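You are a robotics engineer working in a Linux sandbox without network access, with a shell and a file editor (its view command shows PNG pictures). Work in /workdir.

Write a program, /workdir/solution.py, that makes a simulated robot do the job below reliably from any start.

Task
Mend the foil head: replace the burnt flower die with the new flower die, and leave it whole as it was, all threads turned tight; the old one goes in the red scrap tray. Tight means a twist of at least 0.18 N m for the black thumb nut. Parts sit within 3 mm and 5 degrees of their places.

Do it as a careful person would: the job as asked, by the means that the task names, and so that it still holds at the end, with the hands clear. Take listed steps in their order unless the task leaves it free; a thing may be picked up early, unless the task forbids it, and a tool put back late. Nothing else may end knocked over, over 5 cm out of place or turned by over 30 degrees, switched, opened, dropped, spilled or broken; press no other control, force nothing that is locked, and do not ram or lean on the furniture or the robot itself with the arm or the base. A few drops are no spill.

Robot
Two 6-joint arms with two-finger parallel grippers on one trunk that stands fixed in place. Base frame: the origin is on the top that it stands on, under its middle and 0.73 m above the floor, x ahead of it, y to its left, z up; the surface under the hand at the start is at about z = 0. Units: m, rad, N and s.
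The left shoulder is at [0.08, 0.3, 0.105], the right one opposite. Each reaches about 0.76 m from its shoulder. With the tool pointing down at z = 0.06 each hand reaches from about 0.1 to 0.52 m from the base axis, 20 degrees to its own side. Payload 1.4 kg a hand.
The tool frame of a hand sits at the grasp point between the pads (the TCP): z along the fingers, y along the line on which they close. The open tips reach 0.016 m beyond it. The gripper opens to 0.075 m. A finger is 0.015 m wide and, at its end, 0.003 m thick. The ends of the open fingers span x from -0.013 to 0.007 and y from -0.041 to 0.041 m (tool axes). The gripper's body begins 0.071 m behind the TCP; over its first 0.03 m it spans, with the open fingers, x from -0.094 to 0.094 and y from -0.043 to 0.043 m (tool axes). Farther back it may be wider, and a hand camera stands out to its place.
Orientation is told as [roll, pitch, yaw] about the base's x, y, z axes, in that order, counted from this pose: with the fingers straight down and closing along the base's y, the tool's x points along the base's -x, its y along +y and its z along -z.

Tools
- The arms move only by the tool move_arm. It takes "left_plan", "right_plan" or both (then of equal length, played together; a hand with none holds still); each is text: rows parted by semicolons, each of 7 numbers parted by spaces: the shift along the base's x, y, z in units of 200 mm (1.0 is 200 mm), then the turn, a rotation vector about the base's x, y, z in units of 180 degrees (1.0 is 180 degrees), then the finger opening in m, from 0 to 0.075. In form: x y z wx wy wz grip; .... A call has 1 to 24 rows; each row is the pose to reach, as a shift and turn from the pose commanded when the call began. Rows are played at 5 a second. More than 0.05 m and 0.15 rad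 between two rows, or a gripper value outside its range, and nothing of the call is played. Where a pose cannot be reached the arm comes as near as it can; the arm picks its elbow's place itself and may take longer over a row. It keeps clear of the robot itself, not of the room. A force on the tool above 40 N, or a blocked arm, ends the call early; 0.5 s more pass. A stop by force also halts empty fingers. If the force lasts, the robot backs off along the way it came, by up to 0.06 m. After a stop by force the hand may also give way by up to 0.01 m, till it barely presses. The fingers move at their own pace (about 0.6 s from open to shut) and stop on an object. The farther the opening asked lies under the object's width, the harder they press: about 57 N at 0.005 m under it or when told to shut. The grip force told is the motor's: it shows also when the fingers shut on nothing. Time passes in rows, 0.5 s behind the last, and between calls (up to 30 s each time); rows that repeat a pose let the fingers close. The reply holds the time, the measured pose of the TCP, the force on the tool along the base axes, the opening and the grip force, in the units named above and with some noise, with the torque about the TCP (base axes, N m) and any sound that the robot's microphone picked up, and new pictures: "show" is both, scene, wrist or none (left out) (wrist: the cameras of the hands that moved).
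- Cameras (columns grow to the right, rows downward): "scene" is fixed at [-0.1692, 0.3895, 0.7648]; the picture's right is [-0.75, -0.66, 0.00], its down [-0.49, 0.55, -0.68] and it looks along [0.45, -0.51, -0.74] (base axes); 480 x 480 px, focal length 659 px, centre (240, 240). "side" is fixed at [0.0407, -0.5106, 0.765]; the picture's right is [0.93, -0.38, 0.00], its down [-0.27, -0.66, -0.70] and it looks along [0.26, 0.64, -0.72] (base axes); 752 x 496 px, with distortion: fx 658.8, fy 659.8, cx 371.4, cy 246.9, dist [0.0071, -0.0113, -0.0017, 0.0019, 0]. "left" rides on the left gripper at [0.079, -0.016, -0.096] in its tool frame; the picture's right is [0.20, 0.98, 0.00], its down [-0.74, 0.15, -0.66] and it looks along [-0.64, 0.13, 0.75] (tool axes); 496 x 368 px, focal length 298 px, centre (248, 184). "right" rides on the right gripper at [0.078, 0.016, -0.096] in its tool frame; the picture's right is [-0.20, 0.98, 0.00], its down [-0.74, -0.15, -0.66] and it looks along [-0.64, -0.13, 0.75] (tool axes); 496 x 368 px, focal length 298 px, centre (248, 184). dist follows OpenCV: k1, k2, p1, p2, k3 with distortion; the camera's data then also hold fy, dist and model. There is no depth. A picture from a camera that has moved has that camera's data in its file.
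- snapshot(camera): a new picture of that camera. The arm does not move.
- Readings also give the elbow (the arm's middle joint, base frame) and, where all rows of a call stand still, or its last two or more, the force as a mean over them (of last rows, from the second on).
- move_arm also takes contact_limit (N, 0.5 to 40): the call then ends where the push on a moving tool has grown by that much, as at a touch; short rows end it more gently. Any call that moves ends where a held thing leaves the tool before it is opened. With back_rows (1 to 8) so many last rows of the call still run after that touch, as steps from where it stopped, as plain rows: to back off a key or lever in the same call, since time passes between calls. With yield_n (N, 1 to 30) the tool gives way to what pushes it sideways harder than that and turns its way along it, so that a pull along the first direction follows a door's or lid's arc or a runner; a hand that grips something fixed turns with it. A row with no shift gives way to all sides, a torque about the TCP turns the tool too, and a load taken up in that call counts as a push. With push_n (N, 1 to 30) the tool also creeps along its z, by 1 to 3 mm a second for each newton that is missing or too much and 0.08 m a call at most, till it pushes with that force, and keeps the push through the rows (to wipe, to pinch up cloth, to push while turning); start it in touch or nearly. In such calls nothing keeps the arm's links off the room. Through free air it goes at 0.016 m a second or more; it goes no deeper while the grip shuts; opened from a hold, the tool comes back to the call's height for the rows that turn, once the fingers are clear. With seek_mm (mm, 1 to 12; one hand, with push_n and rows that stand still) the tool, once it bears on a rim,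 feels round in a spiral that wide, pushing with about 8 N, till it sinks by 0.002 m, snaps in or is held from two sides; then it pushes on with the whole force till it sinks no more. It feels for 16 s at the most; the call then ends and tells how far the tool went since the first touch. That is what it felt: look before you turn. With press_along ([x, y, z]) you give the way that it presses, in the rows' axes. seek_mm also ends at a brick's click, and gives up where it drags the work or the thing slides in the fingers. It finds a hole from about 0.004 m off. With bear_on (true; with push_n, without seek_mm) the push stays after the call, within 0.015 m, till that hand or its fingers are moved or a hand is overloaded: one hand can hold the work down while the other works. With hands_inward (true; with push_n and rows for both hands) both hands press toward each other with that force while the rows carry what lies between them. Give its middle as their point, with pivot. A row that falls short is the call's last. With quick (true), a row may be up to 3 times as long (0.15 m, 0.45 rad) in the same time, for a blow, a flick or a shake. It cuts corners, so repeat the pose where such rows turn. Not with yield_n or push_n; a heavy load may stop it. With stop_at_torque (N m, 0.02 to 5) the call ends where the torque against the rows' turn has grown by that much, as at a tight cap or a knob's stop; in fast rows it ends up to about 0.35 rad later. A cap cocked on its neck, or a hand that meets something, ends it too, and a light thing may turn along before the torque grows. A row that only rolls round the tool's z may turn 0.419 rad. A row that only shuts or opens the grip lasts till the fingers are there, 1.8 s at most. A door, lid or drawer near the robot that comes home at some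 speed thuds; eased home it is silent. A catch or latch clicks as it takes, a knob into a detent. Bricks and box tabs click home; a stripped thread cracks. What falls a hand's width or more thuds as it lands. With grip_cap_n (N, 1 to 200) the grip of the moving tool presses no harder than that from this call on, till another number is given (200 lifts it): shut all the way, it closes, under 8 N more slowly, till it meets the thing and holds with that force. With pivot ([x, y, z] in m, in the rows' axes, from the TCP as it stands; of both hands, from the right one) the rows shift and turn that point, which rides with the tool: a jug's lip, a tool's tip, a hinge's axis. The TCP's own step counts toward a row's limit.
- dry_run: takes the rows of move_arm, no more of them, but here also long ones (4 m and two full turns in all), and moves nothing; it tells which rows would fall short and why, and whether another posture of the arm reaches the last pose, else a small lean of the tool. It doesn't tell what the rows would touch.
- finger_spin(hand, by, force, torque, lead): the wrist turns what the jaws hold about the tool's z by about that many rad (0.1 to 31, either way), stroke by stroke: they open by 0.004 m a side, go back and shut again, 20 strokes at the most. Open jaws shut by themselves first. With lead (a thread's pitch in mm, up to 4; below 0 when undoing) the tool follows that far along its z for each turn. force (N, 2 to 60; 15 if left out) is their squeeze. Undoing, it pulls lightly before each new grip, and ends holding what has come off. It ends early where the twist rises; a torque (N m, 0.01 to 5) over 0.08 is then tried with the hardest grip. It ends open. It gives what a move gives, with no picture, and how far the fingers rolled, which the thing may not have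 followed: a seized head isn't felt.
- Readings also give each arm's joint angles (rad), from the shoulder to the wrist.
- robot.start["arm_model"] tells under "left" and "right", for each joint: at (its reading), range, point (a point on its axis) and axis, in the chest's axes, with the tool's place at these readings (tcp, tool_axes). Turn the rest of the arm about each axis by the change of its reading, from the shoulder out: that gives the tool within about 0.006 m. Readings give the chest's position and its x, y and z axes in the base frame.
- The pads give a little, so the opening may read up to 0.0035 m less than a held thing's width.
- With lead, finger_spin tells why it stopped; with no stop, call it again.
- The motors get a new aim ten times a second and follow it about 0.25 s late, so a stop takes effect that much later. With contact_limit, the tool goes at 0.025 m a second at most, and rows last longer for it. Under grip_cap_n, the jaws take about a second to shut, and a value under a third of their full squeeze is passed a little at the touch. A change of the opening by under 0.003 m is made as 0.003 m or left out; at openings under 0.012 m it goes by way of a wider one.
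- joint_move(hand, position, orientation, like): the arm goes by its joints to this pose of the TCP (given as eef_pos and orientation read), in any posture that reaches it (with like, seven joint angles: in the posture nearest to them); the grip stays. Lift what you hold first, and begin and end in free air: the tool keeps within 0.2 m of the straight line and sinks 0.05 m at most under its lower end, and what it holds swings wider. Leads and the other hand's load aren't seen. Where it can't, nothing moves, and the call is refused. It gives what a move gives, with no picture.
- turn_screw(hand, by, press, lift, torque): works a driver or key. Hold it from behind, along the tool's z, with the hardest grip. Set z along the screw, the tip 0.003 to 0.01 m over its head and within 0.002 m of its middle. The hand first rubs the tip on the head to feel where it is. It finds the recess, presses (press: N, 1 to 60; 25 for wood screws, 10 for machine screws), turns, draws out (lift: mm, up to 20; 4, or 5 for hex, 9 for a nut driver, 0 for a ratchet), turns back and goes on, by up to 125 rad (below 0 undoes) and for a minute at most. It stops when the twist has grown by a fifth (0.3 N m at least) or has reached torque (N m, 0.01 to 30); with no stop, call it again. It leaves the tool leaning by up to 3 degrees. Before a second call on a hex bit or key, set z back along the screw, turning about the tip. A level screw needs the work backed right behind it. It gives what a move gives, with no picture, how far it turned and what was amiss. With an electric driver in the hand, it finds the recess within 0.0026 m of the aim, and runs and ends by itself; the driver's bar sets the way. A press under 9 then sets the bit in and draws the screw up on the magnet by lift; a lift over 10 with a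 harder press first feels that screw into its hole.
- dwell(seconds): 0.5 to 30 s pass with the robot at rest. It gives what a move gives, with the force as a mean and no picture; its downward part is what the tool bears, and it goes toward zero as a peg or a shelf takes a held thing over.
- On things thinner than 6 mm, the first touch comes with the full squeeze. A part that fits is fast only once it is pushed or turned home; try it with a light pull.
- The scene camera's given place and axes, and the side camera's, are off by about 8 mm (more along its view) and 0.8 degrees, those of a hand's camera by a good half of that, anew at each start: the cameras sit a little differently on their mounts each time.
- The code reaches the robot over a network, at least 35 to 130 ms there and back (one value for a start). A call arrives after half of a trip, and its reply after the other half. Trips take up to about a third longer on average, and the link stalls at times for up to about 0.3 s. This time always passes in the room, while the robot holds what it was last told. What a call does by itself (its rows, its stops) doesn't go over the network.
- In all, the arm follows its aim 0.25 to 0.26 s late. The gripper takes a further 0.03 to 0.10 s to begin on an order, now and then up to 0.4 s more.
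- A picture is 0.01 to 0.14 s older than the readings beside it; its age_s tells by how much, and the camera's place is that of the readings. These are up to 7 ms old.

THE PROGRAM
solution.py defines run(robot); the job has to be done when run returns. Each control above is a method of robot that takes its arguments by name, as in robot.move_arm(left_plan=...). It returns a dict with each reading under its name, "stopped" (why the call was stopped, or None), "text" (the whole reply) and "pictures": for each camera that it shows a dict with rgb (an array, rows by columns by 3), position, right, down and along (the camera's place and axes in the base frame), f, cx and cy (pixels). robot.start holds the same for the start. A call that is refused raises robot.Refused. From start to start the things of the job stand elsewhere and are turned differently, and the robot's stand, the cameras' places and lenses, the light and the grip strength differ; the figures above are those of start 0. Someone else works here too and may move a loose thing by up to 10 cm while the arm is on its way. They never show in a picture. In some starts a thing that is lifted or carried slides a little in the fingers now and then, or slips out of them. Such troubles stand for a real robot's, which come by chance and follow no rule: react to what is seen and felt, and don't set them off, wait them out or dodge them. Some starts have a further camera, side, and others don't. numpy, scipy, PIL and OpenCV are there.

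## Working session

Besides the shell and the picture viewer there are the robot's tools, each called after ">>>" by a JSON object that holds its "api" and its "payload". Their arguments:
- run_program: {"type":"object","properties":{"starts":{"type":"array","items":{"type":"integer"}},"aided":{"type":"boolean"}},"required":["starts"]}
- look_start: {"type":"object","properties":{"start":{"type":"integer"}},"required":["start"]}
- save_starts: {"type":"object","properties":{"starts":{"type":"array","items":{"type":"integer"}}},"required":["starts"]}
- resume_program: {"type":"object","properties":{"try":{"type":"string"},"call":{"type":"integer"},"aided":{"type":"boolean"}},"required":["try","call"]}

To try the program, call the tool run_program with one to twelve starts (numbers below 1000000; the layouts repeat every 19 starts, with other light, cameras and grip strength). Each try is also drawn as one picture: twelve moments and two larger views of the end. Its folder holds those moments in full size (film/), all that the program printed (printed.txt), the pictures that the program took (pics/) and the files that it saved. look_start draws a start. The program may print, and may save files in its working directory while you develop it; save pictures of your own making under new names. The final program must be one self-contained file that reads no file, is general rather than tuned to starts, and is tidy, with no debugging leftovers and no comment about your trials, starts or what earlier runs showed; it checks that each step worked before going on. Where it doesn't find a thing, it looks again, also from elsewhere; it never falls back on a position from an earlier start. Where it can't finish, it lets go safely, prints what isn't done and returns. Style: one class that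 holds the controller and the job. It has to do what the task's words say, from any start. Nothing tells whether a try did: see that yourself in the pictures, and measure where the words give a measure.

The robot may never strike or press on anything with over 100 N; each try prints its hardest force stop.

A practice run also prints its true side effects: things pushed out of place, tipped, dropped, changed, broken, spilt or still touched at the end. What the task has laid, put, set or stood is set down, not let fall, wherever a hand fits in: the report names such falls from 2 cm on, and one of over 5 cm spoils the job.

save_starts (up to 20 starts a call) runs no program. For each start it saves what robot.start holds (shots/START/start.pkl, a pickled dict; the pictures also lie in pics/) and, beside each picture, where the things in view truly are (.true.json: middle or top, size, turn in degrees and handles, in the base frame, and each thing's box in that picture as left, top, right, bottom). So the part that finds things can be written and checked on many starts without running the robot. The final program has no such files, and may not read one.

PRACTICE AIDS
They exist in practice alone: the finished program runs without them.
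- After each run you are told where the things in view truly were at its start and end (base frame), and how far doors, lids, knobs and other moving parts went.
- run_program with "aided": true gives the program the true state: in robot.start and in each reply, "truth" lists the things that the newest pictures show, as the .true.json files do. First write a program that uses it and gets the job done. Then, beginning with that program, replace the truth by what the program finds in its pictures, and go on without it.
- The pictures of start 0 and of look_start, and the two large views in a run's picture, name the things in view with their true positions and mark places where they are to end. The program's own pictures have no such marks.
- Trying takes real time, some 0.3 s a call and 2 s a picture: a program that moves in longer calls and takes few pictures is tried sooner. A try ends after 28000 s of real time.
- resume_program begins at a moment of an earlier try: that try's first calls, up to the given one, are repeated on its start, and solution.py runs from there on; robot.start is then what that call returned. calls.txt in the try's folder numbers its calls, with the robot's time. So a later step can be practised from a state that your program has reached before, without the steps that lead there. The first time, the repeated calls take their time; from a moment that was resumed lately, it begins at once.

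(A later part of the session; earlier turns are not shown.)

```bash
cd /workdir && ls && wc -l src/*.py dev/*.py && cat src/a_geom.py src/b_models.py
```

```text
dev
pics
runs
shots
solution.py
src
start0
  161 src/a_geom.py
   74 src/b_models.py
  151 src/c_vision.py
   63 src/d_kin.py
  520 src/e_job.py
   41 dev/base.py
  157 dev/ctl.py
   21 dev/e1.py
   31 dev/e2.py
   20 dev/e3.py
   27 dev/e4.py
   40 dev/e5.py
   65 dev/e6.py
   27 dev/e7.py
   24 dev/e8.py
   24 dev/e9.py
   71 dev/fitfinger.py
   35 dev/headfits.py
   44 dev/hooks.py
   29 dev/kin.py
   26 dev/lib.py
   26 dev/mont.py
   20 dev/plot.py
   22 dev/replay.py
   17 dev/shapes.py
  156 dev/vis.py
   16 dev/zoom.py
 1908 total
"""Mend the foil head: swap the burnt flower die for the new one and build the head up again."""
import itertools
from types import SimpleNamespace as Record

import cv2
import numpy as np
from numpy.linalg import inv, norm
from scipy.spatial.transform import Rotation

MM = 1e-3
UP = np.array([0.0, 0.0, 1.0])
FINGERS_DOWN = np.diag([-1.0, 1.0, -1.0])
SIDE = {"left": 1, "right": -1}


# ---------------------------------------------------------------- poses (4 x 4 matrices)

def frame(axes=np.eye(3), place=(0, 0, 0)):
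    pose = np.eye(4)
    pose[:3, :3], pose[:3, 3] = axes, place
    return pose


def turn(vector):
    return cv2.Rodrigues(np.asarray(vector, float))[0]


def flat(place, yaw=0.0):
    return frame(turn(UP * yaw), place)


def pointing_down(place, yaw=0.0):
    return frame(turn(UP * yaw) @ FINGERS_DOWN, place)


def apply(pose, points):
    return np.asarray(points) @ pose[:3, :3].T + pose[:3, 3]


def nudge(pose, step):
    """Shift a pose and turn it about its own origin, both along the base axes."""
    return frame(turn(step[3:]) @ pose[:3, :3], pose[:3, 3] + step[:3])


def raised(pose, by):
    return frame(pose[:3, :3], pose[:3, 3] + UP * by)


def at_height(pose, z):
    return raised(pose, z - pose[2, 3])


def offset(to, start):
    """The step with which nudge takes start to to."""
    return np.concatenate([to[:3, 3] - start[:3, 3], cv2.Rodrigues(to[:3, :3] @ start[:3, :3].T)[0].ravel()])


def spun(pose, angle):
    """The pose turned about the vertical through its origin."""
    return nudge(pose, np.array([0, 0, 0, 0, 0, angle]))


def yaw_of(pose):
    return np.arctan2(-pose[0, 1], pose[1, 1])


def tilt_of(pose):
    return np.arccos(np.clip(pose[2, 2], -1, 1))


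def wrap(angle, period=2 * np.pi):
    return (angle + period / 2) % period - period / 2


def spread(across, height, tilt, yaw):
    """Standard deviations of a pose, given in mm and degrees."""
    return np.r_[np.array([across, across, height]) * MM, np.radians([tilt, tilt, yaw])]


# ---------------------------------------------------------------- edge models (sizes in mm)

def shape(points=(), tangents=(), boxes=(), drums=()):
    """Points on a thing's edges with their directions, and the boxes and upright drums that hide them."""
    return Record(points=np.reshape(points, (-1, 3)), tangents=np.reshape(tangents, (-1, 3)),
                  boxes=np.reshape(boxes, (-1, 2, 3)), drums=np.reshape(drums, (-1, 5)))


def join(*shapes):
    return shape(*(np.concatenate(field) for field in zip(*(vars(s).values() for s in shapes))))


def moved(model, x, y, z):
    by = np.array([x, y, z]) * MM
    return shape(model.points + by, model.tangents, model.boxes + by, model.drums + (by[0], by[1], 0, by[2], by[2]))


def line(a, b, pitch=2.0):
    a, b = np.array(a, float), np.array(b, float)
    count = max(1, int(norm(b - a) / pitch))
    return shape((a + np.outer((np.arange(count) + 0.5) / count, b - a)) * MM, [(b - a) / norm(b - a)] * count)


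def rectangle(x, y, z, pitch=2.0):
    corners = [(x, y, z), (-x, y, z), (-x, -y, z), (x, -y, z)]
    return join(*(line(corners[i - 1], corners[i], pitch) for i in range(4)))


def ring(radius, z, pitch=2.0):
    angle = np.linspace(0, 2 * np.pi, max(12, int(2 * np.pi * radius / pitch)), endpoint=False)
    cos, sin = np.cos(angle), np.sin(angle)
    return shape(np.c_[radius * cos, radius * sin, z + 0 * cos] * MM, np.c_[-sin, cos, 0 * cos])


def block(x, y, foot, top, window=0, pitch=2.0):
    edges = [rectangle(x, y, foot, pitch), rectangle(x, y, top, pitch)]
    if top - foot > 7:
        edges += [line((a, b, foot + 1), (a, b, top - 1), pitch) for a in (x, -x) for b in (y, -y)]
    pieces = [(-x, -y, x, y)]
    if window:
        edges += [rectangle(window, window, top, pitch), rectangle(window, window, foot, pitch)]
        pieces = [(-x, -y, -window, y), (window, -y, x, y), (-x, -y, x, -window), (-x, window, x, y)]
    boxes = [[(a + 0.15, b + 0.15, foot + 0.05), (c - 0.15, d - 0.15, top - 0.15)] for a, b, c, d in pieces]
    return join(shape(boxes=np.array(boxes) * MM), *edges)


def drum(radius, foot, top, pitch=2.0):
    return join(shape(drums=np.array([0, 0, radius, foot, top]) * MM), ring(radius, foot, pitch), ring(radius, top, pitch))


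def hidden(model, eye, points):
    """Which points the model's body hides from the eye (all in the model's frame)."""
    sight = eye - points
    sight = np.where(abs(sight) < 1e-9, 1e-9, sight)
    out = np.zeros(len(points), bool)
    for low, high in model.boxes:
        a, b = (low - points) / sight, (high - points) / sight
        out |= np.maximum(np.minimum(a, b).max(1), 0) < np.minimum(np.maximum(a, b).min(1), 1)
    for x, y, radius, foot, top in model.drums:
        a, b = (foot + 0.05 * MM - points[:, 2]) / sight[:, 2], (top - 0.2 * MM - points[:, 2]) / sight[:, 2]
        enter, leave = np.maximum(np.minimum(a, b), 0), np.minimum(np.maximum(a, b), 1)
        start, way = points[:, :2] - (x, y), sight[:, :2]
        nearest = np.clip(-(start * way).sum(1) / (way ** 2).sum(1), enter, leave)
        out |= (enter < leave) & (norm(start + nearest[:, None] * way, axis=1) < radius - 0.2 * MM)
    return out


def outline(model, eye):
    """The edge points and drum contours that the eye can see."""
    points, tangents = [model.points], [model.tangents]
    for x, y, radius, foot, top in model.drums:
        way = eye[:2] - (x, y)
        if norm(way) > 2 * radius:
            z = np.arange(foot + MM, top, 1.5 * MM)
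            for angle in np.arctan2(way[1], way[0]) + np.array([1, -1]) * np.arccos(radius / norm(way)):
                points.append(np.c_[0 * z + x + radius * np.cos(angle), 0 * z + y + radius * np.sin(angle), z])
                tangents.append(np.tile(UP, (len(z), 1)))
    points, tangents = np.vstack(points), np.vstack(tangents)
    seen = ~hidden(model, eye, points)
    return points[seen], tangents[seen]


def pair(model, x):
    return join(moved(model, x, 0, 0), moved(model, -x, 0, 0))


def flower(z):
    """The die's relief: eight petals round a dot."""
    angle = np.linspace(0, 2 * np.pi, 12, endpoint=False)
    points = np.c_[8.7 + 4.9 * np.cos(angle), 2.4 * np.sin(angle), z + 0 * angle]
    tangents = np.c_[-4.9 * np.sin(angle), 2.4 * np.cos(angle), 0 * angle]
    turns = [turn(UP * i * np.pi / 4).T for i in range(8)]
    return join(*(shape(points @ axes * MM, tangents / norm(tangents, axis=1, keepdims=True) @ axes) for axes in turns))


def kind(model, half, height, grip=0, width=0, turns=2):
    """A thing's model and size, the height and width at which it is gripped, and its turns of symmetry."""
    return Record(model=model, half=np.array(half) * MM, height=height * MM, grip=grip * MM, width=width * MM, turns=turns)


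STUD_X, STUD_TOP, THREAD_START, PITCH = 64, 60.5, 52, 1.25
BASE = kind(join(block(105, 36, -0.4, 4.2, pitch=3), block(84, 28, 5, 24, window=22.6, pitch=3),
                 shape(boxes=np.array([(-23, -23, 4), (23, 23, 15.8)]) * MM), pair(drum(4, 24, 60), STUD_X),
                 pair(moved(ring(4, 5), 0, 26.5, 0), 96), pair(moved(ring(4, 5), 0, -26.5, 0), 96)), (105, 36), 66)
FRAME = kind(join(block(82, 29, 0, 10, window=17.6, pitch=3), pair(ring(5.6, 10), STUD_X)), (82, 29), 10, 18, 58)
GUIDE = kind(join(block(78, 26, 0, 10, window=21.1, pitch=3), pair(ring(5.6, 10), STUD_X),
                  pair(pair(line((0, -22, 11), (0, 22, 11), 3), 2), 29)), (78, 26), 12, 19, 52)
NUT = kind(join(drum(12.6, 10, 22), drum(7, 0, 10), ring(4.4, 21.7)), (13, 13), 22, 24.5, 25, turns=12)
DIE = kind(join(block(21, 21, 0, 8), block(16, 16, 8, 31.3), flower(31.8)), (21, 21), 32, 30, 32, turns=4)
TRAY = kind(block(60, 50, 0, 30, pitch=3), (60, 50), 30)


def fingers(gap, eye):
    """The contour of the two fingers in the tool frame, as the hand's camera sees it."""
    edges = []
    for side in (1, -1):
        tip, far_tip, back, bend, knee, far_root = np.array(
            [(5.7, -0.19, 16.06), (-6.53, -0.26, 15), (6.27, 2.61, 16.93), (6.4, 7.57, -10.94),
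             (6.38, 24.62, -51.89), (-63.03, 2.87, -48.52)]) * (1, side, 1) + (0, side * gap / MM / 2, 0)
        pieces = [(back, bend, 0.02, 0.88, 2), (bend, knee, 0.1, 0.87, 2), (tip, back, 0.15, 0.85, 0.6)]
        if eye[1] * side < gap / 2 - 0.004:
            pieces += [(far_tip, far_root, 0.02, 0.76, 3), (tip, far_tip, 0.1, 0.9, 1.8)]
        edges += [line(a + (b - a) * start, a + (b - a) * end, pitch) for a, b, start, end, pitch in pieces]
    return join(*edges)


def gripper_hulls(gap):
    """Convex pieces, in the tool frame, that cover the gripper in its own camera's picture."""
    end = [(7.5, -1, 17.5), (-8, -1, 16.5), (7.5, 3.8, 18), (-8, 3.8, 16.5)]
    bend = [(7.5, -1, -10), (-32, -1, -10), (7.5, 8.5, -10), (-32, 8.5, -10)]
    root = [(9, 0, -70), (-82, 0, -68), (8, 26, -50), (-50, 26, -50), (8, 26, -70)]
    body = [(x, y, z) for x, z in ((9, -57), (20, -72), (-70, -62)) for y in (90, -90)]
    return [(np.array(piece) * MM + (0, gap / 2, 0)) * (1, side, 1)
            for piece in (end + bend, bend + root) for side in (1, -1)] + [np.array(body) * MM]




def gripper_points(gap):
    """Points all over the gripper, in the tool frame."""
    return np.vstack([(hull[:, None] + hull).reshape(-1, 3) / 2 for hull in gripper_hulls(gap)])


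def underside(sort):
    x, y = np.meshgrid(*(np.linspace(-half, half, int(half / 0.009) + 2) for half in sort.half))
    return np.c_[x.ravel(), y.ravel(), 0 * x.ravel()]


def heights(model, pose, points, margin):
    """The height of an upright thing under these points, grown sideways by margin."""
    local, height = apply(inv(pose), points)[..., :2], np.zeros(points.shape[:-1])
    for low, high in model.boxes:
        height = np.maximum(height, (pose[2, 3] + high[2]) * ((local > low[:2] - margin) & (local < high[:2] + margin)).all(-1))
    for x, y, radius, _, top in model.drums:
        height = np.maximum(height, (pose[2, 3] + top) * (norm(local - (x, y), axis=-1) < radius + margin))
    return height
```

```bash
cd /workdir && cat src/c_vision.py src/d_kin.py
```

```text
# ---------------------------------------------------------------- pictures

def camera_pose(picture):
    axes = np.array([picture["right"], picture["down"], picture["along"]], float).T
    return frame(Rotation.from_matrix(axes).as_matrix(), picture["position"])


def make_view(picture, pose):
    """A picture without distortion, its colour gradients and the pose that its camera is taken to have."""
    rgb = np.ascontiguousarray(picture["rgb"][..., :3])
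    focal = np.array([picture["f"], picture.get("fy", picture["f"])], float)
    centre = np.array([picture["cx"], picture["cy"]]) - 0.5
    if picture.get("dist") is not None:
        lens = np.array([[focal[0], 0, centre[0]], [0, focal[1], centre[1]], [0, 0, 1]])
        rgb = cv2.undistort(rgb, lens, np.array(picture["dist"], float))
    tone = cv2.GaussianBlur(np.sqrt(rgb.astype(np.float32) + 6), (0, 0), 0.6)
    return Record(rgb=rgb, pose=pose, focal=focal, centre=centre, size=np.array(rgb.shape[1::-1]),
                  du=cv2.Scharr(tone, -1, 1, 0) / 32, dv=cv2.Scharr(tone, -1, 0, 1) / 32,
                  open=np.ones(rgb.shape[:2], np.uint8), maps=None)


def project(view, points):
    local = (np.asarray(points) - view.pose[:3, 3]) @ view.pose[:3, :3]
    return local[..., :2] / np.maximum(local[..., 2:], 0.01) * view.focal + view.centre


def ray(view, pixels):
    slope = (np.asarray(pixels, float) - view.centre) / view.focal
    return np.concatenate([slope, np.ones(slope.shape[:-1] + (1,))], -1) @ view.pose[:3, :3].T


def on_level(view, pixels, z):
    way = ray(view, pixels)
    return view.pose[:3, 3] + way * (z - view.pose[2, 3]) / np.minimum(way[..., 2:], -1e-3)


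def cover(view, points):
    """Leave the hull of these points out of all later measuring."""
    hull = cv2.convexHull(np.clip(project(view, points), -5000, 5000).round().astype(np.int32))
    cv2.fillConvexPoly(view.open, hull, 0)
    cv2.polylines(view.open, [hull], True, 0, 3)


def in_sight(view, pixels):
    index = np.clip(pixels, 0, view.size - 1).round().astype(int)
    return (pixels > 2).all(-1) & (pixels < view.size - 3).all(-1) & (view.open[index[..., 1], index[..., 0]] > 0)


def visible_edges(view, model, pose, others=(), whole=False):
    """The model's edge points in the base frame, their pixels and their normals in the picture."""
    points, tangents = outline(model, apply(inv(pose), view.pose[:3, 3]))
    points, tangents = apply(pose, points), tangents @ pose[:3, :3].T
    pixels = project(view, points)
    keep = in_sight(view, pixels) | whole
    for other, place in others:
        keep &= ~hidden(other, apply(inv(place), view.pose[:3, 3]), apply(inv(place), points))
    along = project(view, points + tangents * 1e-4) - pixels
    along /= norm(along, axis=1, keepdims=True) + 1e-12
    return points[keep], pixels[keep], (along[:, ::-1] * (1, -1))[keep]


def firmness(contrast):
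    contrast = np.maximum(contrast, 0)
    return contrast ** 2 / (contrast ** 2 + 0.35 ** 2)


def crossings(view, pixels, normals, reach):
    """Where picture edges cross each normal (in pixels from its point), and how firm they are."""
    steps = np.arange(-reach, reach + 0.01, 0.5)
    du = dv = 0
    for aside in (-1.2, 0, 1.2):
        spots = (pixels + aside * normals[:, ::-1] * (1, -1))[:, None] + normals[:, None] * steps[:, None]
        du = du + cv2.remap(view.du, spots.astype(np.float32), None, cv2.INTER_LINEAR) / 3
        dv = dv + cv2.remap(view.dv, spots.astype(np.float32), None, cv2.INTER_LINEAR) / 3
    nu, nv = normals[:, None, :1], normals[:, None, 1:]
    across = norm(du * nu + dv * nv, axis=-1)
    contrast = (across - norm(du * nv - dv * nu, axis=-1))[:, 1:-1]
    before, here, after = across[:, :-2], across[:, 1:-1], across[:, 2:]
    peak = (here > before) & (here >= after)
    places = steps[1:-1] + peak * 0.25 * (before - after) / np.minimum(before - 2 * here + after, -1e-6)
    return places, peak * firmness(contrast) * (1 + 0.1 * np.clip(contrast, 0, 3))


def fit(view, model, pose, doubt, others=(), widths=(4, 2.5, 1.5, 1, 0.8), expected=None):
    """Pull a model onto the picture's edges. The match is the share of its edge points that found one."""
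    expected = pose if expected is None else expected
    stiffness = np.diag(doubt ** -2.0)
    for width in widths:
        points, pixels, normals = visible_edges(view, model, pose, others)
        if len(points) < 12:
            return Record(pose=pose, match=0.0, count=0, information=np.zeros((6, 6)))
        places, firm = crossings(view, pixels, normals, np.ceil(2.5 * width) + 1)
        local = apply(inv(pose), points)
        for _ in range(3):
            points = apply(pose, local)
            now = project(view, points)
            miss = places - ((now - pixels) * normals).sum(1)[:, None]
            votes = firm * np.exp(-0.5 * (miss / width) ** 2)
            total = votes.sum(1)
            weight = total / (total + 0.4) / (2 * max(width, 1) ** 2)
            slope = np.stack([((project(view, points + 1e-5 * axis) - now) * normals).sum(1) / 1e-5
                              for axis in np.eye(3)], 1)
            slope = np.hstack([slope, np.cross(points - pose[:3, 3], slope)])
            information = slope.T @ (slope * weight[:, None])
            pull = 1.3 * slope.T @ (weight * (votes * miss).sum(1) / (total + 1e-9))
            pose = nudge(pose, np.linalg.solve(information + stiffness, pull - stiffness @ offset(pose, expected)))
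    return Record(pose=pose, match=np.minimum(votes.max(1), 1).mean(), count=len(points), information=information)


def edge_maps(view):
    """For twelve directions, how much more of an edge each pixel is than its surroundings."""
    if view.maps is None:
        maps = []
        for angle in np.arange(12) * np.pi / 12:
            cos, sin = np.float32(np.cos(angle)), np.float32(np.sin(angle))
            edge = firmness(norm(view.du * cos + view.dv * sin, axis=-1) - 1.5 * norm(view.du * sin - view.dv * cos, axis=-1))
            edge = cv2.GaussianBlur(edge, (0, 0), 1.2)
            maps.append((edge - 0.7 * cv2.blur(edge, (15, 15))) * view.open)
        view.maps = np.pad(np.array(maps), ((0, 0), (1, 1), (1, 1)))
    return view.maps


def search(view, model, guesses, reach, doubt, others=(), level=False, tries=5):
    """Slide each guessed pose over the picture by up to reach pixels, fit the best ones and give the best fit.

    With level the guesses keep their height, else their distance from the camera."""
    maps, steps, eye = edge_maps(view), np.arange(-reach, reach + 1, 2, dtype=int), view.pose[:3, 3]
    found = []
    for pose in guesses:
        _, pixels, normals = visible_edges(view, model, pose, whole=True)
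        every = max(1, len(pixels) // 200)
        pixels, normals = pixels[::every].round().astype(int) + 1, normals[::every]
        layer = np.round(np.arctan2(normals[:, 1], normals[:, 0]) * 12 / np.pi).astype(int) % 12
        u, v = (np.clip(pixels[:, [i]] + steps, 0, view.size[i] + 1) for i in (0, 1))
        score = maps[layer[:, None, None], v[:, :, None], u[:, None, :]].mean(0)
        row, column = np.unravel_index(score.argmax(), score.shape)
        middle = apply(pose, model.points.mean(0))
        pixel = project(view, middle) + (steps[column], steps[row])
        way = ray(view, pixel)
        place = on_level(view, pixel, middle[2]) if level else eye + way * norm(middle - eye) / norm(way)
        found.append((score.max(), frame(pose[:3, :3], pose[:3, 3] + place - middle)))
    found.sort(key=lambda item: -item[0])
    return max((fit(view, model, pose, doubt, others) for _, pose in found[:tries]),
               key=lambda result: result.match * result.count ** 0.3)


def scatter(pose, doubt, count):
    draws = np.random.default_rng(0).normal(size=(count - 1, 6))
    return [pose] + [nudge(pose, draw * doubt) for draw in draws]


# ---------------------------------------------------------------- the arm's geometry

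JOINTS = [0, 1, 3, 4, 5, 6]
DEAD_BAND = np.array([7, 17, 17, 12, 13, 20]) * 1e-3       # rad by which friction holds each joint back
SAG = np.array([0, 30, -42, 48, 0, 0]) * 1e-3              # rad by which the links hang off their readings
JOINT_DOUBT = np.array([20, 20, 25, 35, 30, 50]) * 1e-3
LOCAL_ERROR = np.diag(spread(1.0, 1.0, 0.3, 0.3) ** 2)
ROW_UNITS = np.array([0.2, 0.2, 0.2, np.pi, np.pi, np.pi])
HOLD_DOUBT = np.r_[np.array([3, 0.7, 2]) * MM, np.radians([0.7, 4, 0.7])]
OPEN, NUT_OPENING = 0.075, 0.045
TRAVEL_HEIGHT = 0.085
STROKE = 1.42                                               # rad of roll to either side in turning a nut
FLIP = frame(FINGERS_DOWN)


def make_chain(start, hand):
    model = start["arm_model"][hand]
    chest = frame(np.array(start["chest axes"], float).T, start["chest position"])
    axes = np.array(model["axis"])[JOINTS] @ chest[:3, :3].T
    tool = frame(Rotation.from_matrix(np.array(model["tool_axes"]).T).as_matrix(), model["tcp"])
    return Record(rest=np.array(model["at"])[JOINTS], limits=np.array(model["range"])[JOINTS] + (0.04, -0.04),
                  points=apply(chest, np.array(model["point"])[JOINTS]), tool=chest @ tool,
                  axes=axes / norm(axes, axis=1, keepdims=True))


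def forward(chain, joints):
    """The tool's pose and the Jacobian at these joint angles."""
    link, axes, points = np.eye(4), [], []
    for axis, point, angle in zip(chain.axes, chain.points, joints - chain.rest):
        axes.append(link[:3, :3] @ axis)
        points.append(apply(link, point))
        rotation = turn(axis * angle)
        link = link @ frame(rotation, point - rotation @ point)
    tool = link @ chain.tool
    return tool, np.vstack([np.cross(axes, tool[:3, 3] - np.array(points)).T, np.transpose(axes)])


def solve(chain, pose):
    """Joint angles for a pose, or as near as the limits allow; the place goes before the direction."""
    joints, scale = chain.rest.copy(), np.array([1, 1, 1, 0.03, 0.03, 0.03])
    way = pose[:2, 3] - chain.points[0, :2]
    joints[0] = np.arctan2(way[1], way[0]) * chain.axes[0, 2]
    joints[5] = wrap(yaw_of(pose) - np.arctan2(way[1], way[0])) * chain.axes[5, 2]
    for _ in range(40):
        joints = np.clip(joints, *chain.limits.T)
        tool, jacobian = forward(chain, joints)
        miss, free = offset(pose, tool), np.ones(6)
        for _ in range(2):
            slope = jacobian * scale[:, None] * free
            step = np.linalg.solve(slope.T @ slope + 1e-6 * np.eye(6), slope.T @ (miss * scale))
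            free = free * ~((joints <= chain.limits[:, 0]) & (step < 0) | (joints >= chain.limits[:, 1]) & (step > 0))
        if abs(step).max() < 2e-4:
            break
        joints = joints + step * min(1, 0.3 / abs(step).max())
    return Record(joints=joints, jacobian=jacobian, tool=tool, short=norm(miss[:3]), lean=norm(miss[3:]))


def shiver(jacobian):
    """The tool's step when all joints turn by their dead band, in the senses that move the tool least."""
    steps = [jacobian @ (DEAD_BAND * (1, *signs)) for signs in itertools.product((1, -1), repeat=5)]
    return min(steps, key=lambda step: norm(step * (1, 1, 1, 0.15, 0.15, 0.15)))
```

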